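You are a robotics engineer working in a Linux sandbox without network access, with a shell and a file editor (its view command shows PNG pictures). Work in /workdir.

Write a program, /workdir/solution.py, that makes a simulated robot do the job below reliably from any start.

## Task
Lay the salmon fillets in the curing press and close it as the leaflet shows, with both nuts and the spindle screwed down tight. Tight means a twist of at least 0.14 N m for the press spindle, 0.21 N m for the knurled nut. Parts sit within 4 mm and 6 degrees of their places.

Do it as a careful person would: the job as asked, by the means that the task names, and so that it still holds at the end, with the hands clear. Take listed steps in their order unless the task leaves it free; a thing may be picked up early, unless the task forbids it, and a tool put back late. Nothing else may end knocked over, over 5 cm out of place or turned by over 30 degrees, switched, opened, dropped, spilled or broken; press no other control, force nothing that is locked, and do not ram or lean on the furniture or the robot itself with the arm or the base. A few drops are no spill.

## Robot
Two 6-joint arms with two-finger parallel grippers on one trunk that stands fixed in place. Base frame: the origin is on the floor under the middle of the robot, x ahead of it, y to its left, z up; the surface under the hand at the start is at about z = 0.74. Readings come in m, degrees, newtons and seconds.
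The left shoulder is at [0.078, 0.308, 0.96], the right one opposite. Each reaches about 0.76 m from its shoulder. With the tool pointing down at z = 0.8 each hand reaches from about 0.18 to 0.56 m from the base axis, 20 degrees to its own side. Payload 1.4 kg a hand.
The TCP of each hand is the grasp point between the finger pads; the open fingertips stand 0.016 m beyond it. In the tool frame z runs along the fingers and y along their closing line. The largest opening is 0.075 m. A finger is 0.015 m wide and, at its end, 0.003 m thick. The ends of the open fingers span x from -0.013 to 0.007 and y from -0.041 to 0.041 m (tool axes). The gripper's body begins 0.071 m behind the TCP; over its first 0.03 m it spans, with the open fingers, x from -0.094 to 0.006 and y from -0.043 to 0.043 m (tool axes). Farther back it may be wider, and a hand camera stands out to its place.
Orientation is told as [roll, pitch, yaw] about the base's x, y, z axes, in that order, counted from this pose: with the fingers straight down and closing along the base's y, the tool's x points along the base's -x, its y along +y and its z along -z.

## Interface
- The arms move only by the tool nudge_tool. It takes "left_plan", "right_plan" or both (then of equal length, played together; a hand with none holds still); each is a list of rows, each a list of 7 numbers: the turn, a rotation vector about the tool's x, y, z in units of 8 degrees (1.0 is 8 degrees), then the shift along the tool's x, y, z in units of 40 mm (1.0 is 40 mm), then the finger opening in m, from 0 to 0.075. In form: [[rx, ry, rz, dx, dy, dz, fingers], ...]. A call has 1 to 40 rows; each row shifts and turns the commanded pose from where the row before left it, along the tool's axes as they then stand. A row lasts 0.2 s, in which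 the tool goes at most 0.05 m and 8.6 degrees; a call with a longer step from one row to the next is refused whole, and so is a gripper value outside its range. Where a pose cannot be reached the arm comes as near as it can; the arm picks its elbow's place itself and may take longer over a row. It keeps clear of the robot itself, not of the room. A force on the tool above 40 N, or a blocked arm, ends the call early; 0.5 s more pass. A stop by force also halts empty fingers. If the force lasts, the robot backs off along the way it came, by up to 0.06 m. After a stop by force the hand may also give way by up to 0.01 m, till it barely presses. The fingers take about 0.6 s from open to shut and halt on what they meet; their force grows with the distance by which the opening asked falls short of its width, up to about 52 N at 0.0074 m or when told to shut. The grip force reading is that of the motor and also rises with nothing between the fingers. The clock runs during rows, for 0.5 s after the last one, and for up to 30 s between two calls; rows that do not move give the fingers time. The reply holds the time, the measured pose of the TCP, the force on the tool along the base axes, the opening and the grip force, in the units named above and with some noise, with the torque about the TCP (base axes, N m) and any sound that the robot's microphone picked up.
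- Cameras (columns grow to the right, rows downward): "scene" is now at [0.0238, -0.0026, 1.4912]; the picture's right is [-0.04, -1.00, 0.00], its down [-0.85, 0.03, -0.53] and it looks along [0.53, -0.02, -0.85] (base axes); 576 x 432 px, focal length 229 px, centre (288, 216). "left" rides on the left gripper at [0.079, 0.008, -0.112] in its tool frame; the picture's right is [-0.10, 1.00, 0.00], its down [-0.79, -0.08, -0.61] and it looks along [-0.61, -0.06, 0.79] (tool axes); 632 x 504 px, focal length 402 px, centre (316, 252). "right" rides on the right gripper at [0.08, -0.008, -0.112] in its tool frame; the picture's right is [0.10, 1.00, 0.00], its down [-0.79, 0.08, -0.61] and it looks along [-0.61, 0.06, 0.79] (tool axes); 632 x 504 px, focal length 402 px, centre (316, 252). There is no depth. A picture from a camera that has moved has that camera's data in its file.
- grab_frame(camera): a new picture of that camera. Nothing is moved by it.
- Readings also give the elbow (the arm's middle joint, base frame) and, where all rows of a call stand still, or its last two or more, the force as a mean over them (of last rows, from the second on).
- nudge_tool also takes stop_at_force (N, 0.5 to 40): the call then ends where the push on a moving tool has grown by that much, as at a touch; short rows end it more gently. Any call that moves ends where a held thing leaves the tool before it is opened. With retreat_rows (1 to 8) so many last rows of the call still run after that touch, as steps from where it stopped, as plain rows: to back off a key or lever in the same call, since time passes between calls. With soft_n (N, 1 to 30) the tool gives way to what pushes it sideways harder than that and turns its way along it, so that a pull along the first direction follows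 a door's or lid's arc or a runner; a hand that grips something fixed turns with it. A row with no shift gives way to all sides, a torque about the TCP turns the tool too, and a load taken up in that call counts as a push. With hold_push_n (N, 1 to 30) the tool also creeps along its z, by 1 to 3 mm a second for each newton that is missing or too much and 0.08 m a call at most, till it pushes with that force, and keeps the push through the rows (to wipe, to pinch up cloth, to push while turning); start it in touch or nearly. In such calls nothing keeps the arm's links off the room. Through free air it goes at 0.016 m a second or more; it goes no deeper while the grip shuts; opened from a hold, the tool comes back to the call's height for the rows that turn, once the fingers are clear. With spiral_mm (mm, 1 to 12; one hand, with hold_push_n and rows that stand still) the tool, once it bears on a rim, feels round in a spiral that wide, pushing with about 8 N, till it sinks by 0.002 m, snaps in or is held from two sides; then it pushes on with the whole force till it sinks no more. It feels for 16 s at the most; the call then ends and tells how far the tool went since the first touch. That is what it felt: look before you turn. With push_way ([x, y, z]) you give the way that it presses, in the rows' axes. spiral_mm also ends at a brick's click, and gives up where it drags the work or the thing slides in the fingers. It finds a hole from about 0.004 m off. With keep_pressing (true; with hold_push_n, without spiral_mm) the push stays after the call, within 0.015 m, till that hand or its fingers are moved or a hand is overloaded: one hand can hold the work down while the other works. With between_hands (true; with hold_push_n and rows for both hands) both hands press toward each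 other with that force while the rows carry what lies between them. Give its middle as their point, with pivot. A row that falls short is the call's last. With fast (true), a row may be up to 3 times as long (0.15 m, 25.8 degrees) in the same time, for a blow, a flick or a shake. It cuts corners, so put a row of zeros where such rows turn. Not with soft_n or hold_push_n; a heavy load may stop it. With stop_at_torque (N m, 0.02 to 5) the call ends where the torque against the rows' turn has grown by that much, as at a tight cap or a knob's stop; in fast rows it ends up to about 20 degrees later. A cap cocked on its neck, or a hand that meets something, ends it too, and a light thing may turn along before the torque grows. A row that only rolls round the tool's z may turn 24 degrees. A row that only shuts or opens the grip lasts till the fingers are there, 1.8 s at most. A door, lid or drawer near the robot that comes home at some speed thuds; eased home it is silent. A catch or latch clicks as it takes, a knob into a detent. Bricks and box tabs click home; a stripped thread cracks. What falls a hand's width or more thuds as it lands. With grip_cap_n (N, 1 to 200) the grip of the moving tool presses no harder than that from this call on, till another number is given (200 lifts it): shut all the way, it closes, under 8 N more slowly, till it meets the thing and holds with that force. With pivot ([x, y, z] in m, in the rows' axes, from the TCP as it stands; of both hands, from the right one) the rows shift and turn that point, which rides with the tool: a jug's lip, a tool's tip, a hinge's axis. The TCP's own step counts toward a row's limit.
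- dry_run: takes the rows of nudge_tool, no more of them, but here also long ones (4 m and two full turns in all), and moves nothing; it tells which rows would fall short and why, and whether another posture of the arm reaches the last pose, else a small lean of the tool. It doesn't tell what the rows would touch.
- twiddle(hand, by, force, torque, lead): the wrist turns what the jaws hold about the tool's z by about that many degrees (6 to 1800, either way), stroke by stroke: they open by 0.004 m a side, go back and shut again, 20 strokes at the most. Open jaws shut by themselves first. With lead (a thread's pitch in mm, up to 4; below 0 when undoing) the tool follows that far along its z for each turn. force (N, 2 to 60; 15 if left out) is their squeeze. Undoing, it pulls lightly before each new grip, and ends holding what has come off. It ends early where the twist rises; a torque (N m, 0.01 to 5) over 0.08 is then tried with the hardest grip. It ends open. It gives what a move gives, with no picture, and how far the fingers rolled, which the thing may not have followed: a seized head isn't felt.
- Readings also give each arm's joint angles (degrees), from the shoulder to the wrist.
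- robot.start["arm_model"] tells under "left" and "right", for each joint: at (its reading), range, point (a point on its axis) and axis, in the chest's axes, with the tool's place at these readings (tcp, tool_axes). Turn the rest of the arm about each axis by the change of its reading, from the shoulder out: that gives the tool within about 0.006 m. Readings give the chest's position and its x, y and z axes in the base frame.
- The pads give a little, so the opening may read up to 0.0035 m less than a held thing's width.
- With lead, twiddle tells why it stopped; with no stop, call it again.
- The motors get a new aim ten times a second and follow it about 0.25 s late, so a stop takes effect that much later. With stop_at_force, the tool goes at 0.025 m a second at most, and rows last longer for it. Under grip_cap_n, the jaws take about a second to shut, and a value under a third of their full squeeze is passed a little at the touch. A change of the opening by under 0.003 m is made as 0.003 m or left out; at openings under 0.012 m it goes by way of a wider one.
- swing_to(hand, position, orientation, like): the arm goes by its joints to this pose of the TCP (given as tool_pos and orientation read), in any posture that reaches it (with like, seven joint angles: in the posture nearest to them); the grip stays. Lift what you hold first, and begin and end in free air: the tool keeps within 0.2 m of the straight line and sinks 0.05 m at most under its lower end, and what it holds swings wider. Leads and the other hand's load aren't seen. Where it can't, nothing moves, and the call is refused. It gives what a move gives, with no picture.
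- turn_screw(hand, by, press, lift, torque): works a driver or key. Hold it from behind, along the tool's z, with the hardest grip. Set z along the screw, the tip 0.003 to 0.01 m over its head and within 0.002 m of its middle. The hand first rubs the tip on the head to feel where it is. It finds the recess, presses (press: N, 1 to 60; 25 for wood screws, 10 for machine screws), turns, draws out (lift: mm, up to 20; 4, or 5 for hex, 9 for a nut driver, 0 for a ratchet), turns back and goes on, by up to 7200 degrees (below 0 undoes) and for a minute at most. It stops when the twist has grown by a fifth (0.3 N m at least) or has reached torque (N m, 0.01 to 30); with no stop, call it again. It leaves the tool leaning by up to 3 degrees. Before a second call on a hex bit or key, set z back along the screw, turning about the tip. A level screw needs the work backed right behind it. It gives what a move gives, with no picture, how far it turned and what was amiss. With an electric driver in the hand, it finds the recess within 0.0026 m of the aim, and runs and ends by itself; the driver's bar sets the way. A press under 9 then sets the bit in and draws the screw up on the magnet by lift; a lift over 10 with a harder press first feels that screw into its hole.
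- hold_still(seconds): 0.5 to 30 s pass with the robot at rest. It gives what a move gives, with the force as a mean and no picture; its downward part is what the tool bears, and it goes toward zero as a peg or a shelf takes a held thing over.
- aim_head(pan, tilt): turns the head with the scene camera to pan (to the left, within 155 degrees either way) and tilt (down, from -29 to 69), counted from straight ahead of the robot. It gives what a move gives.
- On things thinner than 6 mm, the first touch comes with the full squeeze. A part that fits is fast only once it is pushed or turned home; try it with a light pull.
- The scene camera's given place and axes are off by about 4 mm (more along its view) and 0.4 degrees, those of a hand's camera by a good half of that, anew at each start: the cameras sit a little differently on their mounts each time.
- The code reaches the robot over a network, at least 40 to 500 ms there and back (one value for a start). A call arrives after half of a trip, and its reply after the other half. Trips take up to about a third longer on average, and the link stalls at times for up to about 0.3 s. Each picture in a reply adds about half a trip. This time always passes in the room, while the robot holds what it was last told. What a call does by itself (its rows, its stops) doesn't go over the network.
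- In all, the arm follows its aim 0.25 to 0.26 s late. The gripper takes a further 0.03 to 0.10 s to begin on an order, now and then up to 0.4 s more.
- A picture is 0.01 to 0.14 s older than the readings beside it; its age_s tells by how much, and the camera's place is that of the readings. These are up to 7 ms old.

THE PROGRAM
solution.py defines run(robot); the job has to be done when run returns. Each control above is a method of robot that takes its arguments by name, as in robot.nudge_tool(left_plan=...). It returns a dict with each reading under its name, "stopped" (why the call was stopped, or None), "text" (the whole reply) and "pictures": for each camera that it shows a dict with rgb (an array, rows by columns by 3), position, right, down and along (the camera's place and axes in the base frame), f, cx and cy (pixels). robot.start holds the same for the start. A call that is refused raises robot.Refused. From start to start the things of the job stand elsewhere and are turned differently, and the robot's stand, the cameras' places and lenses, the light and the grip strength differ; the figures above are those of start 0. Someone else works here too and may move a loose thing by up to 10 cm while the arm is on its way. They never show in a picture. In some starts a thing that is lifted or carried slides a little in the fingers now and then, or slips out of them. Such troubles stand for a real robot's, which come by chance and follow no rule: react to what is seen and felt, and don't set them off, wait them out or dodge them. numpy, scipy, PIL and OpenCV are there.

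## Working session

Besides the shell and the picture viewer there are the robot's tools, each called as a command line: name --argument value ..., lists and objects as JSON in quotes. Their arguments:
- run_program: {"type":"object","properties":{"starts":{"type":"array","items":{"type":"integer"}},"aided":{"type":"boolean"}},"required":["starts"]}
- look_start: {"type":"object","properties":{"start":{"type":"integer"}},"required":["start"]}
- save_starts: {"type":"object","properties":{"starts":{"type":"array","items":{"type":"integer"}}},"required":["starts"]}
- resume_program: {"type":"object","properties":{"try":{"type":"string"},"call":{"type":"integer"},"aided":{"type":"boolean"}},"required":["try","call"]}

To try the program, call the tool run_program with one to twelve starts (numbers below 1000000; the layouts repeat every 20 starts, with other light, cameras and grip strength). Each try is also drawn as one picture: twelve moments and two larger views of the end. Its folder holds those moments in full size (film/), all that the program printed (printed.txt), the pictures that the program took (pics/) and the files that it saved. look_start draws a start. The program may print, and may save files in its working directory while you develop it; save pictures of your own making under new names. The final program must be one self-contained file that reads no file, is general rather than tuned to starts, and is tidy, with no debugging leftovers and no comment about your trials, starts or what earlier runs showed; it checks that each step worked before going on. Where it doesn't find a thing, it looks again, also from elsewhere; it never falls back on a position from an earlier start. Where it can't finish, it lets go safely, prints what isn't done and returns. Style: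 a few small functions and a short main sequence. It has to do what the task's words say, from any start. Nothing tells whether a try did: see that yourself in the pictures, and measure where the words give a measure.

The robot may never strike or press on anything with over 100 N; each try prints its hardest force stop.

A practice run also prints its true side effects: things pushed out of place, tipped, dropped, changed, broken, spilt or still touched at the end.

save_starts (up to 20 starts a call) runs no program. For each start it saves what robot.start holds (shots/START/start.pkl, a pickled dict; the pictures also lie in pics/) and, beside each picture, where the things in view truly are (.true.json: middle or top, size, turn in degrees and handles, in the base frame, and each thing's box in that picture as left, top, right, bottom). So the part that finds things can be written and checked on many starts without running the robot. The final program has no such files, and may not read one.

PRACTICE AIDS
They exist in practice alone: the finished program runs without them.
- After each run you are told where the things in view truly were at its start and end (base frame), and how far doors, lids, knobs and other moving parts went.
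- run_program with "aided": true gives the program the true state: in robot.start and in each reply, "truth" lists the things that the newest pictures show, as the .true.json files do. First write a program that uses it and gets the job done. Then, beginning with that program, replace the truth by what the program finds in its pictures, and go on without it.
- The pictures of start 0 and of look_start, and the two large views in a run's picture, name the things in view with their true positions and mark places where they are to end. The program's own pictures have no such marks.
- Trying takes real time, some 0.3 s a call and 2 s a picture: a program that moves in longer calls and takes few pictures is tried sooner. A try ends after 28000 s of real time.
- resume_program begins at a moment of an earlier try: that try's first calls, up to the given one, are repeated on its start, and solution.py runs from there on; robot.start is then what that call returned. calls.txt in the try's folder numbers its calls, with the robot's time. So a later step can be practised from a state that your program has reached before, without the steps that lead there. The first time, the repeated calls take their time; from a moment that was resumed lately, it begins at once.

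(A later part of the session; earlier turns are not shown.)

```bash
cd /workdir && cat src/c_arm.py src/d_world.py
```

```text
# ---------------------------------------------------------------- the arms

JOINT_RANGE = np.array([[-148, -88, 2, -88, 2, -118.], [66, 118, 154, 88, 178, 118.]])
MOUNTS = {'left': twist([.08, .0089, -.1116, -.4961, -.5473, 1.6017]),
          'right': twist([.0798, -.0078, -.1115, -.5331, -.4835, 1.4154])}
OPEN = .075
FINGER_Z = np.array([16, 12, 6, 0, -8, -20, -32, -44, -56, -71.])
FINGER_THICK = np.array([2.75, 3.5, 4.5, 5.6, 6.9, 11.2, 16.3, 21.2, 25.8, 30])
FINGER_BACK = np.array([-3, -7.6, -13.4, -18.5, -25.5, -36.3, -47.5, -58, -72, -92])
HAND = [skin_of(piece.size, 1) for piece in (slab(104, 100, -240, -62, '', x=-44), slab(95, 36, -130, -95, '', x=47))]


def finger(width, side):
    """The four corners of each section of a finger, in the tool's frame."""
    inner = .15 + np.maximum(0, -FINGER_Z) * .065
    corners = ((6.8, FINGER_THICK), (6.8, inner), (FINGER_BACK, inner), (FINGER_BACK, .7 * inner + .3 * FINGER_THICK))
    return np.stack([np.c_[x + 0 * y, side * (y + 500 * width), FINGER_Z] for x, y in corners], 1) / 1000


class Chain:
    """An arm's kinematics, with the errors between what its motors read and where its hand is:
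    joint offsets, sag under its weight, a shift and turn of the whole arm, and a rest that fades as it moves."""
    REST = spread(.7, .17)
    SIGMA = np.r_[np.radians([.7, .7, .7, 3, 3, 3]), np.radians([.1, .15, .7, 1]), spread(9, .6), REST]

    def __init__(self, name, belief):
        belief.add(self, self.SIGMA)
        self.belief, self.name, self.side, self.white = belief, name, 1 if name == 'left' else -1, None
        self.error, self.mount = np.zeros(len(self.SIGMA)), MOUNTS[name]
        self.shoulder = np.array([.06, .3 * self.side, .96])
        self.q, self.width = np.zeros(6), OPEN

    def links(self, q):
        s = self.side
        steps = (shift(*self.shoulder) @ spin('z', -s * q[0]), shift(.02) @ spin('y', q[1]),
                 shift(z=.264) @ spin('y', q[2] - 90), shift(.245, 0, .06) @ spin('y', q[3] - 90),
                 shift(z=-.074) @ spin('x', s * (q[4] - 90)), spin('z', s * q[5]), shift(-.044, 0, -.1663) @ DOWNWARD)
        return np.array(list(itertools.accumulate(steps, np.matmul)))

    def axes(self, links):
        """Each joint's motion as a twist about the origin, in columns."""
        a = links[range(6), :3, [2, 1, 1, 1, 0, 2]] * np.array([-1, 1, 1, 1, 1, 1])[:, None]
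        a[[0, 4, 5]] *= self.side
        return np.c_[np.cross(links[:6, :3, 3], a), a].T

    def solve(self, T):
        """The joint angles that read as T, and the reach to spare."""
        wrist = apply(T, [-.044, 0, -.1663]) - self.shoulder
        azimuth = heading(wrist)
        M = spin('z', -azimuth) @ T @ DOWNWARD
        pitch, yaw, roll = np.arctan2(M[0, 2], M[2, 2]), -np.arcsin(M[1, 2]), np.arctan2(M[1, 0], M[1, 1])
        out, up = norm(wrist[:2]) - .02 + .074 * np.sin(pitch), wrist[2] + .074 * np.cos(pitch)
        upper, fore, span = .264, np.hypot(.245, .06), np.hypot(out, up)
        bend = np.arccos(np.clip((span ** 2 - upper ** 2 - fore ** 2) / (2 * upper * fore), -1, 1))
        q1 = np.arctan2(out, up) - np.arctan2(fore * np.sin(bend), upper + fore * np.cos(bend))
        q2 = bend + np.arctan2(.06, .245)
        q = np.degrees([0, q1, q2, pitch + np.pi - q1 - q2, np.pi / 2 + self.side * yaw, self.side * roll])
        q[0] = -self.side * azimuth
        return q, upper + fore - span

    def weight(self, q):
        """The torque of the arm's weight on the shoulder, elbow and first two wrist joints."""
        links = self.links(q)
        p = links[:, :3, 3]
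        centres = np.array([(p[1] + p[2]) / 2, (p[2] + p[3]) / 2, (p[3] + p[4]) / 2, p[4] * .55 + p[6] * .45])
        forces = np.outer([1.3, 1, .45, 1.1], -9.8 * UP)
        loads = np.cumsum(np.c_[forces, np.cross(centres, forces)][::-1], 0)[::-1]
        return (self.axes(links)[:, 1:5].T * loads).sum(1)

    def slack(self, q):
        return np.degrees(self.error[:6] + np.r_[0, self.error[6:10] * self.weight(q), 0])

    def stance(self):
        return shift(*self.shoulder) @ twist(self.error[10:16]) @ shift(*-self.shoulder)

    def true_pose(self, q):
        return self.stance() @ self.links(q + self.slack(q))[6] @ twist(self.error[16:])

    def joints(self, T):
        """The readings at which the tool truly is at T, or None if it cannot get there."""
        q, spare = self.solve(inv(self.stance()) @ T @ twist(-self.error[16:]))
        if spare < .002:
            return None
        q = q - self.slack(q - np.degrees(self.error[:6]))
        return q if q[2] > 22 and (q > JOINT_RANGE[0] + 2).all() and (q < JOINT_RANGE[1] - 2).all() else None

    @property
    def tool(self):
        return self.true_pose(self.q)

    pose = tool

    @property
    def camera(self):
        return self.tool @ self.mount

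    def take_place(self, told):
        self.q = self.solve(told @ inv(MOUNTS[self.name]))[0]

    def sensitivity(self):
        axes = self.axes(self.links(self.q + self.slack(self.q)))
        return np.c_[axes, axes[:, 1:5] * self.weight(self.q), adjoint(shift(*self.shoulder)), adjoint(self.tool)]

    def correct(self, step):
        self.error += step

    def mask_hand(self, view):
        bodies = [np.vstack(pair) for side in ENDS for f in [finger(self.width, side)] for pair in zip(f, f[1:])]
        if view.owner is self:
            half = max(.046, self.width / 2 + .03)
            bodies.append([(.006, side * half, z) for side in ENDS for z in (-.0615, -.13)])
        else:
            bodies += HAND
        for body in bodies:
            points = apply(inv(view.owner.camera) @ self.tool, body)
            if points[:, 2].min() > .015:
                view.cover(points)

    def find_mount(self, view):
        """Where the camera truly sits, from the open fingers in its picture."""
        lines = [line for side in ENDS for f in [finger(OPEN, side)] for line in (f[:-1, 0], f[1:-2, 2], f[0, :2])]
        points = np.array([a + (b - a) * t for line in lines for a, b in zip(line, line[1:]) for t in np.arange(.06, 1, .125)])
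        along = np.repeat([(b - a) / norm(b - a) for line in lines for a, b in zip(line, line[1:])], 8, 0)
        C = inv(MOUNTS[self.name])
        k = view.pixels(apply(C, points))[:, 1] < 365
        A = adjoint(MOUNTS[self.name])
        fit = view.fit(points[k], along[k], C, A @ np.diag(spread(2.2, .1) ** 2) @ A.T)
        self.mount = inv(C @ twist(fit.error))
        return fit.share


# ---------------------------------------------------------------- finding and following the parts

# Mean and spread of log(R/G), log(B/G) and log(G), counted from the table's grey.
COLOURS = {
    'table': ((0, -.01, -.1), (.03, .05, .3)), 'wood': ((.19, -.34, 0), (.05, .09, .35)),
    'blue': ((-.27, .6, -.5), (.15, .25, .5)), 'white': ((.015, -.07, .38), (.04, .05, .16)),
    'salmon': ((.7, -.78, -.35), (.2, .22, .4)), 'yellow': ((.1, -.8, .25), (.06, .25, .22)),
    'green': ((-.14, -.63, .2), (.09, .2, .45)), 'linen': ((.06, -.16, .15), (.04, .05, .17)),
    'red': ((.95, -.1, -.8), (.3, .2, .5)), 'black': ((0, -.05, -1.4), (.1, .12, .45)),
    'brass': ((.3, -1.05, -.35), (.12, .3, .45)), 'steel': ((.05, -.11, -.35), (.04, .07, .3))}
SLOPES = np.array([(s * np.cos(a), s * np.sin(a)) for s in np.arange(0, .45, .03) for a in np.arange(24) * np.pi / 12])


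class World:
    """The parts as far as they are known, and a grid of places on the table."""

    def __init__(self):
        self.belief, self.things, self.rim = Belief(), [], None
        self.grid = np.array([(x, y, TABLE) for x in np.arange(.2, .92, .004) for y in np.arange(-.7, .7, .004)])

    def of(self, kind):
        return [thing for thing in self.things if thing.kind is kind]

    def add(self, kind):
        thing = Thing(kind)
        self.belief.add(thing, np.ones(6))
        return thing

    def forget(self, thing):
        self.things = [other for other in self.things if other is not thing]

    def find_table(self, view):
        """Cuts the grid down to the table's top."""
        grey = view.sample(self.tint(view, 'table'), view.project(self.grid)) > .5
        grey = cv2.erode(grey.reshape(len(np.unique(self.grid[:, 0])), -1).astype(np.uint8), np.ones((3, 3)))
        _, labels, stats, _ = cv2.connectedComponentsWithStats(grey)
        large = 1 + np.flatnonzero(stats[1:, cv2.CC_STAT_AREA] > .1 * stats[1:, cv2.CC_STAT_AREA].max())
        box = cv2.boxPoints(cv2.minAreaRect(cv2.findNonZero(np.isin(labels, large).astype(np.uint8))))
        self.grid = self.grid[cv2.fillConvexPoly(0 * grey, box.round().astype(np.int32), 1).ravel() > 0]
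        self.rim = cv2.convexHull(np.float32(self.grid[:, :2]))

    def ground(self, points, without=None):
        """The height of whatever lies topmost at these places."""
        z = np.full(len(points), TABLE)
        for thing in self.things:
            if thing is not without and not thing.held and thing.kind.bears and lean(thing.pose) < 5:
                local = apply(inv(thing.pose), points)
                for x, y, a, b, _, _, top in thing.kind.solids[thing.kind.solids[:, 2:4].min(1) > .015]:
                    inside = (abs(local[:, 0] - x) < a) & (abs(local[:, 1] - y) < b)
                    z[inside] = np.maximum(z[inside], thing.pose[2, 3] + top)
        return z

    def rested(self, thing, T):
        """The pose that the thing takes when it is let down at T, and whether the ground there is uneven."""
        if lean(T) > 45 or thing.kind.radius > .08:
            return T, False
        foot = apply(level(T, 0), skin_of(thing.kind.body * [1, 1, 1, 1, 1, 0, 0], .003))
        ground = self.ground(foot, thing)
        heights = (ground - SLOPES @ (foot - T[:3, 3])[:, :2].T).max(1)
        best = np.argmin(heights + .002 * norm(SLOPES, axis=1))
        tipped = twist([0, 0, 0, SLOPES[best, 1], -SLOPES[best, 0], 0])
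        return shift(T[0, 3], T[1, 3], heights[best]) @ tipped @ spin('z', heading(T[:3, 0])), np.ptp(ground) > .003

    def lay(self, thing, T, mm, degrees):
        """Takes the thing to be lying at about T."""
        pose, uneven = self.rested(thing, T)
        z, tilt = (1.5, 6) if uneven else (1, 2) if lean(T) > 45 else (.5 if pose[2, 3] > TABLE + .002 else .2, .25)
        self.hand_over(thing, None, pose, spread((mm, mm, z), (tilt, tilt, degrees)))
        if thing.kind is SPINDLE:
            self.belief.cov[thing.at[5], thing.at[5]] = .1

    def hand_over(self, thing, carrier, pose, sigma):
        """The thing is now at this pose, give or take sigma along the room's axes, and moves with the carrier."""
        thing.place, thing.carrier = inv(carrier.pose) @ pose if carrier else pose, carrier
        self.belief.reset(thing, sigma, pose[:3, :3].T)

    def attach(self, thing, arm, site):
        """The thing is now between the fingers, which draw the site to their middle and square it up."""
        held = inv(arm.tool) @ thing.pose @ site
        turn = np.cross(held[:3, 1], [0, 1, 0])
        held = shift(held[0, 3], 0, held[2, 3]) @ twist([0, 0, 0, *turn]) @ frame(held[:3, :3])
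        self.hand_over(thing, arm, arm.tool @ held @ inv(site), spread(.5, .6))
        self.unsettle(thing, 1 + 15 * norm(turn), 1.5)

    def unrest(self, thing, mm, degrees):
        """The covariance of a slide and turn: about the pads if the thing is held, else on its ground."""
        if thing.held:
            A = adjoint(inv(thing.place) @ shift(z=.008))
            sigma = spread((mm, mm / 4, mm), (degrees / 4, degrees, degrees / 4))
        else:
            A, tip = adjoint(frame(thing.pose[:3, :3].T)), .4 * (thing.kind in SITES and thing.pose[2, 3] > TABLE + .002)
            sigma = spread((mm, mm, mm * tip), np.array([tip, tip, 1]) * degrees / max(1, thing.kind.radius / .06))
        return A @ np.diag(sigma ** 2) @ A.T

    def unsettle(self, thing, mm, degrees):
        self.belief.cov[np.ix_(thing.at, thing.at)] += self.unrest(thing, mm, degrees)

    def coupling(self, observer, thing):
        """How the thing's pose, counted from a camera's bearer or from another thing, depends on the state."""
        H = np.zeros((6, len(self.belief.cov)))
        A = adjoint(inv(thing.pose))
        H[:, thing.at] = np.eye(6)
        H[:, observer.at] -= A @ observer.sensitivity()
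        if thing.carrier:
            H[:, thing.carrier.at] += A @ thing.carrier.sensitivity()
        return H

    def tint(self, view, colour):
        """Each pixel's likelihood of having that colour."""
        if view.tints is None:
            shade = np.log(cv2.GaussianBlur(view.rgb, (0, 0), .5).astype(np.float32) + 8)
            shade = shade @ np.float32([[1, 0, 0], [-1, -1, 1], [0, 1, 0]])
            bare = self.grid[::23][(abs(self.grid[::23, :2] - [.56, 0]) < [.24, .45]).all(1)]
            bare = bare[view.visible(bare, self.things)]
            if view.owner.white is None or len(bare) > 250:
                view.owner.white = np.median(view.sample(shade, view.project(bare)), 0)
            odds = {name: (1 + (((shade - view.owner.white - np.float32(mean)) / np.float32(sd)) ** 2).sum(2) / 6) ** -5
                    for name, (mean, sd) in COLOURS.items()}
            total = sum(odds.values()) + .003
            view.tints = {name: p / total for name, p in odds.items()}
        return sum(view.tints[name] for name in colour.split())

    def match(self, view, thing, outline, doubt=0):
        """Fits the thing's outline in the view. Gives how well it fits and the update called for,
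        which is no surer than the model is true, least of all along the line of sight."""
        H, C = self.coupling(view.owner, thing), inv(view.owner.camera) @ thing.pose
        fit = view.fit(*outline, C, H @ self.belief.cov @ H.T + np.diag(spread(.1, .05) ** 2) + doubt)
        ray = np.r_[inv(C)[:3, 3] / norm(C[:3, 3]), 0, 0, 0]
        floor = (thing.kind.rough / 1500) ** 2 * (np.diag(np.repeat([1, thing.kind.radius ** -2], 3)) + 36 * np.outer(ray, ray))
        weight = inv(np.eye(6) / view.trust(thing, len(outline[0])) + fit.info @ floor)
        return fit.share, (H, weight @ fit.info, weight @ fit.evidence)

    def measure(self, view, thing, least=.55):
        """Updates the belief from the thing's outline. Gives how well that fits, or None if it is hidden.
        The thing is taken to have slid only where that fits clearly better."""
        outline = view.outline(thing, self.things)
        count, slid = len(outline[0]), (0, 0)
        if count < 10:
            return None
        share, update = self.match(view, thing, outline)
        slides = {(3, 6): True, (7, 18): thing.held or thing.kind is BASE, (20, 8): thing.kind is BEAM,
                  (25, 40): thing.kind is BASE and share < .45}
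        for slide in (slide for slide, likely in slides.items() if likely and count > 40):
            needed = max(share + .03 + thing.kind.rough / 8 + 1 / count ** .5, .62)
            if needed < .95 and (other := self.match(view, thing, outline, self.unrest(thing, *slide)))[0] > needed:
                (share, update), slid = other, slide
        if share > least:
            self.unsettle(thing, *slid)
            self.belief.fuse(*update)
        return share

    def review(self, view):
        """Measures the things in view, the plainest first. Gives how well each fits."""
        counts = {thing: len(view.outline(thing, self.things)[0]) / thing.kind.rough ** .5 for thing in self.things}
        shares = {thing: self.measure(view, thing) for thing in sorted(counts, key=counts.get)[::-1] if counts[thing]}
        return {thing: share for thing, share in shares.items() if share is not None}

    def places(self, view, thing, near):
        """Poses at which the picture has the thing's colour and not round it, best first."""
        kind = thing.kind
        grid = self.grid if near is None else self.grid[norm(self.grid[:, :2] - near[:2], axis=1) < .14]
        grid = np.c_[grid[:, :2], self.ground(grid, thing)][::1 + 2 * (kind.radius > .08)]
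        tint = view.blank(self.tint(view, kind.colour), [
            t for t in self.things if t is not thing and (t.kind.colour in kind.colour or t.kind is LEAFLET)])
        x, y, a, b, r, z0, z1 = kind.body
        z, gap = (z0 + z1) / 2, .005 + .4 * (z1 - z0)
        inner = np.random.default_rng(0).permutation(skin_of((x, y, .9 * a, .9 * b, .9 * r, z, z), a / 4))[:80]
        ring = skin_of((x, y, a + gap, b + gap, r + gap, z, z), a / 3)
        ring = np.unique(ring[kind.distance(ring) > .9 * gap], axis=0)
        found, stances = [], kind.stances()
        for T in stances:
            def seen(spots, points):
                return view.sample(tint, view.project(spots[:, None] + apply(T, points))).mean(1)
            spots = grid[seen(grid, inner[:6]) > .15]
            score = seen(spots, inner) - seen(spots, ring)
            for _ in range(1 + 6 // len(stances)):
                if score.max(initial=0) > .12:
                    spot = spots[score.argmax()]
                    found.append((score.max(), shift(*spot) @ T))
                    score[norm(spots - spot, axis=1) < .012] = 0
        found.sort(key=lambda item: -item[0])
        return [item for item in found if item[0] > .5 * found[0][0]][:26 if kind is SPINDLE else 7]

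    def find(self, view, thing, near=None):
        """Searches the picture for the thing, anywhere or near a place."""
        before, trials = (thing.place, self.belief.cov.copy()), []
        least = .4 if isinstance(view.owner, Head) else .68
        for score, T in self.places(view, thing, near):
            self.lay(thing, T, 4, 5)
            outline = view.outline(thing, self.things)
            share, update = self.match(view, thing, outline) if len(outline[0]) >= 10 else (0, None)
            if share > least and score + 1.5 * share > 1.2:
                trials.append(((score + 1.5 * share - 1) * len(outline[0]) ** .5, T, update))
        if not trials:
            thing.place, self.belief.cov = before
            return False
        _, T, update = max(trials, key=lambda trial: trial[0])
        self.lay(thing, T, 30, 10)
        self.belief.fuse(*update)
        self.unsettle(thing, 700 * norm(T[:3, 3] - view.owner.camera[:3, 3]) / view.f, 2)
        self.things += [thing] * (thing not in self.things)
        return True
```

```bash
cd /workdir && cat src/e_move.py src/f_plan.py
```

```text
# ---------------------------------------------------------------- moving the arms

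class Arm(Chain):
    """An arm that goes to true poses. Its joints stick, so the aim leads each moving joint by its play.
    Rows give only changes, so where the aim stands is learnt from where the arm comes to rest."""
    PLAY = np.array([.06, .26, .15, .55, .48, .46])
    LARGE = np.array([1, 1, 1, 0, 0, 0])

    def __init__(self, robot, name, belief):
        super().__init__(name, belief)
        self.robot, self.opening, self.other, self.ahead = robot, OPEN, None, []
        self.load = self.grip = self.origin = None
        self.home = hand_pose((.22, .48 * self.side, 1.03), 48 * self.side, 10)
        self.sample = robot.start['pictures'][name]
        self.read(robot.start)
        self.aim, self.gain, self.touching = self.q, 1, False

    @property
    def holding(self):
        return self.width > .4 * self.grip.width

    def read(self, reply):
        R = Rotation.from_euler('xyz', reply[f'{self.name}_orientation'], degrees=True).as_matrix()
        self.q = self.solve(frame(R, reply[f'{self.name}_tool_pos']) @ DOWNWARD)[0]
        self.width = reply[f'{self.name}_width']
        self.force, self.torque = (np.array(reply[f'{self.name}_{key}']) for key in ('force', 'wrist_torque'))

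    def rows(self, aims):
        poses = [self.links(q)[6] for q in (self.aim, *aims)]
        for A, B in zip(poses, poses[1:]):
            x = untwist(inv(A) @ B)
            steps = [A, *between(A, B, 1 + int(max(norm(x[:3]) / .048, np.degrees(norm(x[3:])) / 8.4)))]
            for x in (untwist(inv(a) @ b) for a, b in zip(steps, steps[1:])):
                yield np.r_[np.degrees(x[3:]) / 8, x[:3] / .04, self.opening].tolist()

    def send(self, aims, **options):
        """Plays joint aims as rows. Gives why they were stopped, if they were."""
        before, rows = self.q, list(self.rows(aims))
        for first in range(0, len(rows), 40):
            try:
                reply = self.robot.nudge_tool(**{f'{self.name}_plan': rows[first:first + 40]}, **options)
            except self.robot.Refused as refusal:
                reply = dict(self.robot.hold_still(seconds=.5), stopped=str(refusal))
            if stopped := reply['stopped'] or 'short by' in reply['text'] and 'a row fell short':
                break
        self.read(reply)
        self.aim, self.gain = (self.q, 1) if stopped else (aims[-1], self.gain)
        keep = np.exp(-norm(self.q - before) / 40)
        self.error[16:] *= keep
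        self.belief.loosen(self.at[16:], self.REST, keep)
        return stopped

    def paced(self, path, step, degrees):
        """Joint aims from here along a path, a step or so many degrees apart."""
        fine, cost = [self.q], [0]
        for goal in path:
            for q in np.linspace(fine[-1], goal, 2 + int(abs(goal - fine[-1]).max() / 3))[1:]:
                x = untwist(inv(self.links(fine[-1])[6]) @ self.links(q)[6])
                cost.append(cost[-1] + max(norm(x[:3]) / step, np.degrees(norm(x[3:])) / degrees, 1e-6))
                fine.append(q)
        marks = np.linspace(0, cost[-1], int(cost[-1]) + 2)[1:]
        aims, lead, last = [], np.zeros(6), self.q
        for q in np.transpose([np.interp(marks, cost, column) for column in np.transpose(fine)]):
            moved = abs(q - last) > .05
            lead, last = np.where(moved, np.sign(q - last) * self.PLAY, lead), np.where(moved, q, last)
            aims.append(q + lead)
        return aims

    def follow(self, path, step, touch=False, rest=3, degrees=7, **options):
        """Goes along a path of joint angles and comes to rest, in free air or in touch with something,
        which bends the arm."""
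        aims = self.paced(path, step, degrees)
        stopped = self.send(aims + aims[-1:] * rest, **options)
        if touch or self.touching:
            self.belief.cov[self.at[16:], self.at[16:]] += (1.5 * self.REST) ** 2
        self.touching = touch
        if stopped:
            raise Trouble(f'the {self.name} arm was stopped: {stopped}')
        if rest and not touch:
            lag = path[-1] - self.q
            self.aim = self.aim - lag + (1 - self.gain) * np.clip(lag, -self.PLAY - .2, self.PLAY + .2)
            self.gain = max(.15, self.gain / (1 + self.gain))

    def travel(self, legs, opening):
        """Follows the legs of a route; the fingers take their new opening once the first is done."""
        for path, step in legs:
            if path:
                self.follow(path, step, rest=3 * (path[-1] is legs[-1][0][-1]))
            self.opening = opening

    def line(self, *goals):
        """The joint angles along straight lines through these poses."""
        path = [self.joints(T) for A, B in zip((self.tool, *goals), goals) for x in [untwist(inv(A) @ B)]
                for T in between(A, B, 1 + int(max(norm(x[:3]) / .01, norm(x[3:]) / .1)))]
        if path[-1] is None:
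            raise Trouble(f'the {self.name} arm cannot reach that far')
        return [q for q in path if q is not None]

    def glide(self, goal, step=.01, touch=False):
        self.follow(self.line(goal), step, touch)

    def slope(self, points):
        """How points of the hand move with the joints (m per degree), in rows of three."""
        axes = np.radians(self.sensitivity()[:, :6].T)
        return np.vstack([(axes[:, :3] + np.cross(axes[:, 3:], p)).T for p in apply(self.tool, points)])

    def creep(self, point, moves):
        """Shifts a point of the hand, in touch, through small offsets with the large joints alone, which stick least."""
        steps = np.linalg.pinv(self.slope([point]) * self.LARGE, 1e-3)
        self.follow([self.q + steps @ move for move in moves], .003, True)

    def miss(self, goal, points):
        """How far points of the hand are from where they are with the tool at the goal; height counts half."""
        return (apply(goal, points) - apply(self.tool, points)) * [1, 1, .5]

    def trim(self, goal, points, within):
        """Works the miss off by small steps, with the wrist only while the hand's bearing is wrong."""
        for tries in range(4):
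            miss, J = self.miss(goal, points), self.slope(points) * np.tile([1, 1, .5], len(points))[:, None]
            large, whole = (solve(K.T @ K + 1e-8 * np.eye(6), K.T @ miss.ravel()) for K in (J * self.LARGE, J))
            left = norm(miss - (J @ large).reshape(-1, 3), axis=1).max()
            if left > within * (1 + .5 * tries) and tries < 3:
                self.follow(self.line(goal) if abs(whole).max() > 2 else [self.q + whole], .01)
            elif norm((J @ large).reshape(-1, 3).mean(0)) > within * (.9 + .15 * tries):
                self.follow([self.q + large], .01)
            else:
                return

    def jaws(self, opening, **options):
        self.opening = float(min(opening, OPEN))
        self.send([self.aim] * 2, **options)

    def let_go(self, opening):
        """Opens; in touch the aim is first taken back to where the arm is, so that it does not spring."""
        if self.touching:
            self.send([self.q] * 2)
        self.jaws(opening)

    def view(self):
        view = View(self.robot.grab_frame(camera=self.name)['pictures'][self.name], self)
        self.mask_hand(view)
        self.other.mask_hand(view)
        return view


# ---------------------------------------------------------------- clearance and routes

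@functools.cache
def hand_spheres(opening):
    """Spheres on the gripper, in the tool's frame: rows of x, y, z, radius and the clearance wanted."""
    points = [*skin_of(slab(100, 86, -90, -71, '', x=-44).size, .013)]
    for sections in (finger(opening, side) for side in ENDS):
        for a, b, c, d in [*sections, *(sections[1:] + sections[:-1]) / 2]:
            count = 2 + int((a - d)[0] / .009)
            points += [*np.linspace(a, d, count), *np.linspace(b, c, count)]
    spheres = np.vstack([np.c_[points, np.zeros(len(points))],
                         np.linspace([-.044, 0, -.115, .03], [-.044, 0, -.166, .03], 4),
                         np.linspace([-.015, 0, -.115, .008], [.07, 0, -.112, .008], 8),
                         [[.08, y, -.112, .017] for y in (-.008, .008)]])
    return np.c_[spheres, .002 + .045 * np.minimum(norm(spheres[:, :3] - [0, 0, .016], axis=1), .2)]


def spine(links):
    """Points along the middle of the forearm, the wrist and the hand."""
    return np.vstack([apply(links[2], np.linspace([.06, 0, .06], [.22, 0, .06], 6)), apply(links[3], [[0, 0, 0], [0, 0, -.04]]),
                      apply(links[4], [[.03, 0, 0], [.06, 0, 0]]),
                      apply(links[6], [[-.044, 0, -.14], [-.044, 0, -.08], [0, 0, 0], [.05, 0, -.112]])])


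class Space:
    """An arm's obstacles: the table, the parts, and the other arm if it stays beside.
    One part may be left out, or taken to lie at another pose."""

    def __init__(self, world, arm, without=None, at=None, beside=False):
        bodies = [(thing.kind, thing.pose) for thing in world.things if thing is not without and thing.carrier is not arm]
        bodies += [] if at is None else [(without.kind, at)]
        self.arm, self.bodies = arm, [(kind, T[:3, 3], inv(T)) for kind, T in bodies]
        self.other = np.vstack([spine(arm.other.links(q)) for q in (arm.other.q, *arm.other.ahead)]) if beside else 9 * UP

    def gaps(self, spheres):
        """The distance to the table and to each near part, as a share of what is wanted. A fillet gives a little."""
        points, radii, wanted = spheres[:, :3], spheres[:, 3], spheres[:, 4]
        low, high = points.min(0), points.max(0)
        gaps = [((points[:, 2] - TABLE - radii) / wanted).min()]
        for kind, centre, back in self.bodies:
            if norm(centre - np.clip(centre, low, high)) < kind.radius + .06:
                local = apply(back, points)
                k = (abs(local - kind.box[0]) - kind.box[1]).max(1) < radii + 3 * wanted
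                if k.any():
                    gaps.append(((kind.distance(local[k]) + .002 * (kind is FILLET) - radii[k]) / wanted[k]).min())
        return np.array(gaps)

    def clearances(self, q, opening, load=None):
        """The same for the whole arm and its load. The fingertips may all but brush the ground."""
        links = shift(z=.002) @ self.arm.stance() @ self.arm.links(q + self.arm.slack(q))
        hand, middle = hand_spheres(round(opening, 3)), spine(links)
        spheres = [np.c_[apply(links[6], hand[:, :3]), hand[:, 3:]], np.c_[middle[:10], np.tile([.036, .01], (10, 1))]]
        if load:
            skin = apply(load.place, load.kind.skin)
            spheres.append(np.c_[apply(links[6], skin), 0 * skin[:, 0], .004 + .04 * norm(skin, axis=1)])
        apart = norm(middle[:, None] - self.other, axis=-1).min()
        return np.r_[self.gaps(np.vstack(spheres)), (apart - .13) / .015]

    def room(self, path, opening, load):
        return min((self.clearances(q, opening, load).min() for q in path), default=9)

    def crowding(self, q, opening):
        gaps = self.clearances(q, opening)
        return (np.maximum(0, 2.5 - gaps) ** 3).sum() / 4 if gaps.min() > .4 else np.inf

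    def open_above(self, T, opening, load):
        path = climb(self.arm, T, max(TABLE + .22, T[2, 3] + .04))
        return path is not None and self.room(path, opening, load) > .45


def strain(q):
    """The cost of a posture near the arm's limits."""
    if q is None:
        return np.inf
    return (max(0, 50 - q[2]) / 25) ** 2 + (q[5] / 120) ** 2 * .3 + (q[5] / 120) ** 8 + ((q[4] - 90) / 80) ** 4 + (q[3] / 90) ** 8


def climb(arm, T, z):
    """Joint angles on the way from T up to the height z. Where the reach ends, the hand tips outward, then draws back."""
    path, give = [], 0
    outward = shift(*T[:3, 3]) @ spin('z', heading(T[:3, 3] - arm.shoulder))
    for rise in np.linspace(0, z - T[2, 3], 2 + int((z - T[2, 3]) / .02))[1:] if z > T[2, 3] else []:
        while True:
            q = arm.joints(outward @ shift(-.005 * max(0, give - 12), 0, rise) @ spin('y', -1.5 * min(give, 12)) @ inv(outward) @ T)
            if q is not None and q[2] > 19 + min(8, 70 * rise):
                break
            if (give := give + 1) > 50:
                return None
        path.append(q)
    return path


def above(arm, T, height):
    """The pose that the arm comes to when it climbs from T."""
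    path = climb(arm, T, T[2, 3] + height)
    if path is None:
        raise Trouble(f'the {arm.name} arm cannot reach that far')
    return arm.true_pose(path[-1]) if path else T


def route(world, arm, goal, opening, margin=1.):
    """The lowest clear way to a pose: the legs up, across and down, each as joint angles and a step."""
    space, end, best = Space(world, arm, beside=True), arm.joints(goal), (-np.inf, None)
    if end is None:
        raise Trouble(f'the {arm.name} arm cannot reach that far')
    openings = arm.width, max(arm.width, opening), max(arm.width * bool(arm.load), opening)
    up, down = [], []
    for z in TABLE + np.array([0, .09, .13, .17, .21, .25, .29, .33]):
        up, down = climb(arm, arm.tool, z) or up, climb(arm, goal, z) or down
        a, b = [arm.q, *up][-1], [end, *down][-1]
        legs = up, list(np.linspace(a, b, 3 + int(abs(b - a).max() / 2.5))), [end, *down][-2::-1]
        rooms = [space.room(leg, width, arm.load) for leg, width in zip(legs, openings)]
        worth = min(rooms[1], 2.5 * rooms[2], 2.5) + min(3 * rooms[0], 1)
        least = min(margin, space.room([a], openings[1], arm.load) - .1)
        if rooms[1] > least and rooms[2] > .4 * margin and worth > best[0] + .05:
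            best = worth, [(leg, top * np.clip(room / 2, .4, 1)) for leg, room, top in zip(legs, rooms, (.025, .04, .025))]
        if worth == 3.5:
            break
    if best[1] is None:
        raise Trouble(f'the {arm.name} arm has no clear way')
    return best[1] if best[1][2][0] else best[1][:2]


# ---------------------------------------------------------------- grips

def sites(width, low, high, spots=((0, 0),), turns=(0,), cost=0):
    """Where a part is gripped (mm): at spots, across a width, with the fingertips down to low and the pads
    touching up to high. At turn 0 the fingers close along the part's y."""
    return [(cost + (x / 60) ** 2 * (len(spots) > 1), shift(x / 1000, y / 1000, (low + high) / 2000) @ spin('z', turn),
             width / 1000, (high - low) / 1000) for x, y in spots for turn in turns]


HOVER = .035
PAD = np.array([(x, 0, z) for z in range(-4, 17, 2) for x in np.linspace(np.interp(-z, -FINGER_Z, FINGER_BACK), 6.8, 5)]) / 1000
TILTS = (-30, -15, 0, 10, 20, 30, 38, 45, 50, 54, 58)
SITES = {
    DISH: sites(2.5, 12, 36, [(x, 57.75) for x in (-30, 0, 30)], (0, 180)) + sites(2.5, 12, 36, [(90.75, 0)], (90, 270), 1),
    RACK: sites(3, 32, 58, [(84.2, 0)], (90, 270)) + sites(32, 32, 58, [(84.2, 0)], (0, 180), 1),
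    SACHET: [site for low in (3, 6, 8) for site in sites(22, low, 16, [(x, 0) for x in (-12, 0, 12)], cost=(low / 6) ** 2)],
    FILLET: [site for x in (0, -8, 8, -16, 16) for low in (4, 8, 12) for site in sites(48, low, 24, [(x, 0)], cost=(x / 7) ** 2 + low / 8)],
    LEMON: sites(42, 2, 10), CUCUMBER: sites(41, 2, 10), CAP: sites(37, 2, 14),
    PLATE: sites(27.5, 10, 26, turns=range(0, 180, 15)),
    BEAM: sites(38, 2, 20, [(x, 0) for x in (-95, -75, -50, -25, 0, 25, 50, 75, 95)]),
    COLLAR: sites(28, 1.5, 9), NUT: sites(30, 4, 16), SPINDLE: sites(47, 60, 75, turns=(0, 15, 30, 45))}
LYING_SITES = sites(47, 14, 34, [(5, 0)], (0, 180))

# Site and tool count from the thing, final is the tool's pose counted from the seat.
Grip = collections.namedtuple('Grip', 'cost arm site tool width depth final opening', defaults=(None, None))


@functools.cache
def grip_at(depth, tilt, swing):
    """The tool's pose in a site's frame, tilted about the closing line, which is level but may be swung."""
    R = spin('z', swing) @ spin('y', -tilt) @ DOWNWARD
    pad = apply(R, PAD)
    middle = pad[pad[:, 2] < pad[:, 2].min() + depth].mean(0)
    return shift(-middle[0], -middle[1], -depth / 2 - pad[:, 2].min()) @ R


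def grips(arms, kind, pose, rough=False):
    """Ways to hold a thing that lies at this pose, cheapest first. Rough ones may be swung."""
    base, places = np.eye(4), SITES[kind]
    if lean(pose) > 45:
        base, places = inv(pose) @ shift(*apply(pose, [0, 0, .0625])[:2], TABLE) @ spin('z', heading(pose[:3, 2])), LYING_SITES
    swings = (0, -15, 15, -30, 30, -42, 42) if rough and kind in (FILLET, SACHET, SPINDLE) else (0,)
    return sorted((Grip(cost + (tilt / 45) ** 2 + (tilt < 0) + (swing / 15) ** 2, arm, base @ site,
                        base @ site @ grip_at(depth, tilt, swing), width + .0004 * abs(swing), depth)
                   for cost, site, width, depth in places for tilt in TILTS for swing in swings for arm in arms),
                  key=lambda grip: grip.cost)


def best_pose(space, poses, openings, spares, limit=30):
    """The cheapest of these tool poses that has room, and reach for some spare moves: cost, index, opening."""
    arm, best = space.arm, (limit, None, None)
    for cost, i, q in sorted((strain(q), i, q) for i, q in enumerate(map(arm.joints, poses))):
        if cost >= best[0]:
            break
        if all(arm.joints(spare @ poses[i]) is not None for spare in spares):
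            best = min([best] + [(cost + space.crowding(q, opening), i, opening) for opening in openings], key=lambda b: b[0])
    return best


def placings(world, arms, thing, pose, task):
    """The grips of a thing that lies at this pose which can bring it to its seat, cheapest and untried first."""
    goal, spaces, found = task.goal(), {arm: Space(world, arm, thing) for arm in arms}, []
    turns = [spin('z', turn) for turn in range(0, 360, 180 if thing.kind.period == 180 else 15)]
    swings = [goal @ spin('z', turn) @ inv(goal) @ shift(.003, 0, 0) for turn in (-30, -60) if thing.kind is NUT]
    spares = [shift(.006, 0, task.hover), *swings]
    spares += [shift(.004, 0, task.hover) @ goal @ spin('y', 4 * end) @ inv(goal) for end in ENDS if thing.kind is BEAM]
    for grip in grips(arms, thing.kind, pose):
        space, load = spaces[grip.arm], Thing(thing.kind, inv(grip.tool))
        cost, i, _ = best_pose(space, [goal @ turn @ grip.tool for turn in turns], [grip.width + .005], spares)
        if i is not None and space.open_above(shift(z=task.hover) @ goal @ turns[i] @ grip.tool, grip.width, load):
            final = turns[i] @ grip.tool
            cost += sum(space.crowding(grip.arm.joints(move @ goal @ final), grip.width) for move in swings)
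            cost += 2 * sum(arm is grip.arm and np.allclose(tried, final, atol=.01) for arm, tried in task.tried)
            found.append(grip._replace(cost=grip.cost + cost, final=final))
    return sorted(found, key=lambda grip: grip.cost)


def choose(world, thing, pose, options, limit=30):
    """The best of these grips that can take the thing where it lies, if any."""
    spaces, best = {arm: Space(world, arm, thing, pose) for arm in {grip.arm for grip in options}}, None
    turns = [spin('z', turn) for turn in range(0, 360, 360 if lean(pose) > 45 else thing.kind.period or 15)]
    spare = shift(.002, 0, .045 if thing.kind is SPINDLE and lean(pose) < 45 else .02)
    for grip in itertools.takewhile(lambda grip: grip.cost < limit, options):
        space, openings = spaces[grip.arm], [min(grip.width + gap, OPEN) for gap in (.0045, .007, .013, .022)]
        cost, i, opening = best_pose(space, [pose @ turn @ grip.tool for turn in turns], openings, [spare], limit - grip.cost)
        if i is not None and space.open_above(pose @ turns[i] @ grip.tool, opening, None):
            limit = grip.cost + cost
            best = grip._replace(cost=limit, site=turns[i] @ grip.site, tool=turns[i] @ grip.tool, opening=opening)
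    return best


# ---------------------------------------------------------------- handier places

def awkward(arm, kind, T):
    """The cost of a place on the table: things lie best at a handy distance, pointing at the shoulder."""
    way = T[:3, 3] - arm.shoulder
    turn = wrap(heading(T[:3, 2 if lean(T) > 45 else 0]) - heading(way), 360 if kind is SPINDLE else kind.period or 1)
    return ((norm(way[:2]) - .38) / .08) ** 2 + (turn / 35) ** 2


def elbow_room(world, space, kind, T):
    """The least distance of a thing at T from the table's edge and from other things."""
    skin = apply(T, kind.skin)
    inside = min(cv2.pointPolygonTest(world.rim, p[:2], True) for p in apply(T, skin_of(kind.body, 1)))
    return min(inside, .02 * space.gaps(np.c_[skin, np.tile([0, .02], (len(skin), 1))])[1:].min(initial=3))


def free_spot(world, arm, task):
    """The place on the table for the arm's load from which it is best taken to its seat."""
    thing, space, found = arm.load, Space(world, arm), []
    kind = thing.kind
    rest = min((kind.rests[0] @ spin('z', side - heading(thing.place[1])) for side in (90, 270)),
               key=lambda T: (T @ inv(thing.place))[2, 2])
    options = placings(world, (arm, arm.other), thing, shift(z=TABLE) @ rest, task)
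    takers = {grip.arm: grip.cost for grip in options[::-1]} or {arm: 0}
    spots = [shift(*arm.shoulder[:2], TABLE) @ spin('z', azimuth) @ shift(radius) @ spin('z', turn) @ rest
             for radius in np.arange(.3, .66, .035) for azimuth in range(-63, 64, 7) for turn in range(0, 360, 20)]
    places = collections.Counter()
    for T in sorted(spots, key=lambda T: min(cost + awkward(taker, kind, T) for taker, cost in takers.items())):
        tool, place = T @ inv(thing.place), (*T[:2, 3] // .03, heading(T[:3, 0]) // 30 * bool(kind.period))
        q = arm.joints(shift(z=.004) @ tool)
        if places[place] < 3 and strain(q) < 3 and (room := elbow_room(world, space, kind, T)) > .008:
            cost = strain(q) + max(0, 3 - room / .012) ** 2 + space.crowding(q, arm.width + .012)
            if cost < np.inf and space.open_above(shift(z=.02) @ tool, arm.width, thing):
                grip = choose(world, thing, T, options)
                found.append((cost + (grip.cost if grip else 40 + awkward(arm, kind, T)), T))
                places[place] += 1
        if len(found) > (25 if any(cost < 30 for cost, _ in found) else 120):
            break
    if not found:
        raise Trouble(f'there is no place to set the {kind.name} down')
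    return min(found, key=lambda item: item[0])[1]


def touches(arm, point, rolls):
    """Tool poses that set the closed fingertips' lowest edge on a point."""
    for tilt, roll, aside in itertools.product((25, 35, 45, 52, 57, 61, 65), rolls, (0, -25, 25, -50, 50)):
        T = hand_pose((0, 0, 0), heading(point - arm.shoulder) + aside, tilt, roll)
        tips = apply(T, [finger(0, side)[0] for side in ENDS]).reshape(-1, 3)
        yield shift(*point - tips[tips[:, 2] < tips[:, 2].min() + .0005].mean(0)) @ T


def pulls(arm, thing):
    """Ways to draw a thing with the fingertips: a cost, the point where they catch it and the legs of their path.
    The beam is hooked by a hole, other things behind their far edge or as near to that as the arm gets."""
    def leg(degrees, length):
        return spin('z', degrees)[:3, 0] * length
    if thing.kind is BEAM:
        ways = [leg(degrees, length) for degrees in range(0, 360, 30) for length in (.05, .1, .15)]
        for end, first, second in itertools.product(ENDS, ways, ways):
            if first @ second > 0:
                yield 10 * (norm(first) + norm(second)), apply(thing.pose, [end * STUD_X / 1000, 0, .02]), (first, second)
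        return
    skin = apply(thing.pose, np.vstack([skin_of(size, .003) for size in thing.kind.solids]))
    middle = skin.mean(0)
    for aside, short, length in itertools.product(range(-100, 101, 25), np.arange(0, .045, .007), (.03, .05, .08, .12)):
        way = leg(heading(arm.shoulder - middle) + aside, 1)
        strip = skin[abs(np.cross(skin - middle, way)[:, 2]) < .005]
        point = middle + way * (((strip - middle) @ way).min() - .008 + short)
        yield 200 * short + (aside / 30) ** 2 + 30 * max(0, length - .08), np.r_[point[:2], strip[:, 2].max()], (way * length,)


def trail(thing, point, legs):
    """The poses that the thing takes as it is drawn; the beam follows its hook like a trailer."""
    T, poses = thing.pose, []
    for step in (leg / count for leg in legs for count in [round(norm(leg) / .01)] for _ in range(count)):
        tail = (T[:3, 3] - point) * [1, 1, 0]
        turn = np.degrees(np.cross(step, tail)[2] / norm(tail) / .19) if thing.kind is BEAM else 0
        T, point = shift(*point + step) @ spin('z', turn) @ shift(*-point) @ T, point + step
        poses.append(T)
    return poses


def clear_pulls(world, arms, thing):
    """The pulls that have room, handiest first: the arm, the tool's pose at the catch, the legs, the thing's last pose."""
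    spaces, starts = {arm: Space(world, arm, thing) for arm in arms}, {}
    options = [(cost + awkward(arm, thing.kind, poses[-1]), arm, point, legs, poses) for arm in arms
               for cost, point, legs in pulls(arm, thing) if norm((point - arm.shoulder)[:2]) < .77
               for poses in [trail(thing, point, legs)]]
    least = min(.005, elbow_room(world, spaces[arms[0]], thing.kind, thing.pose) - .001)
    for _, arm, point, legs, poses in sorted(options, key=lambda option: option[0]):
        space = spaces[arm]

        def cost(T):
            q = arm.joints(T)
            return np.inf if q is None or arm.joints(shift(z=.012) @ T) is None else strain(q) + space.crowding(q, 0)
        if (key := (arm, *point)) not in starts:
            found = [(cost(T), T) for T in touches(arm, point, (0, -45, 45) + (-90, 90) * (thing.kind is not BEAM))]
            starts[key] = [T for c, T in sorted(found, key=lambda item: item[0]) if c < np.inf and space.open_above(T, 0, None)]
        if starts[key] and all(elbow_room(world, space, thing.kind, T) > least for T in poses[::-1]):
            for T in starts[key][:12]:
                if all(cost(shift(*move) @ T) < np.inf for move in np.cumsum(np.repeat(legs, 3, 0) / 3, 0)):
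                    yield arm, T, legs, poses[-1]
                    break


def choose_pull(world, arms, thing):
    """The handiest pull after which the thing can be gripped, or else has the freest way to the robot."""
    found = []
    for pull in itertools.islice(clear_pulls(world, arms, thing), 40):
        arm, _, _, end = pull
        if len(found) < 12 and choose(world, thing, end, grips(arms, thing.kind, end, True), 12):
            return pull
        way = spin('z', heading(arm.shoulder - end[:3, 3]))[:3, 0]
        room = min(elbow_room(world, Space(world, arm, thing), thing.kind, shift(*way * far) @ end) for far in (.02, .04, .06))
        found.append((min(room, .008), pull))
    if not found:
        raise Trouble(f'the {thing.kind.name} is out of reach')
    return max(found, key=lambda item: item[0])[1]
```

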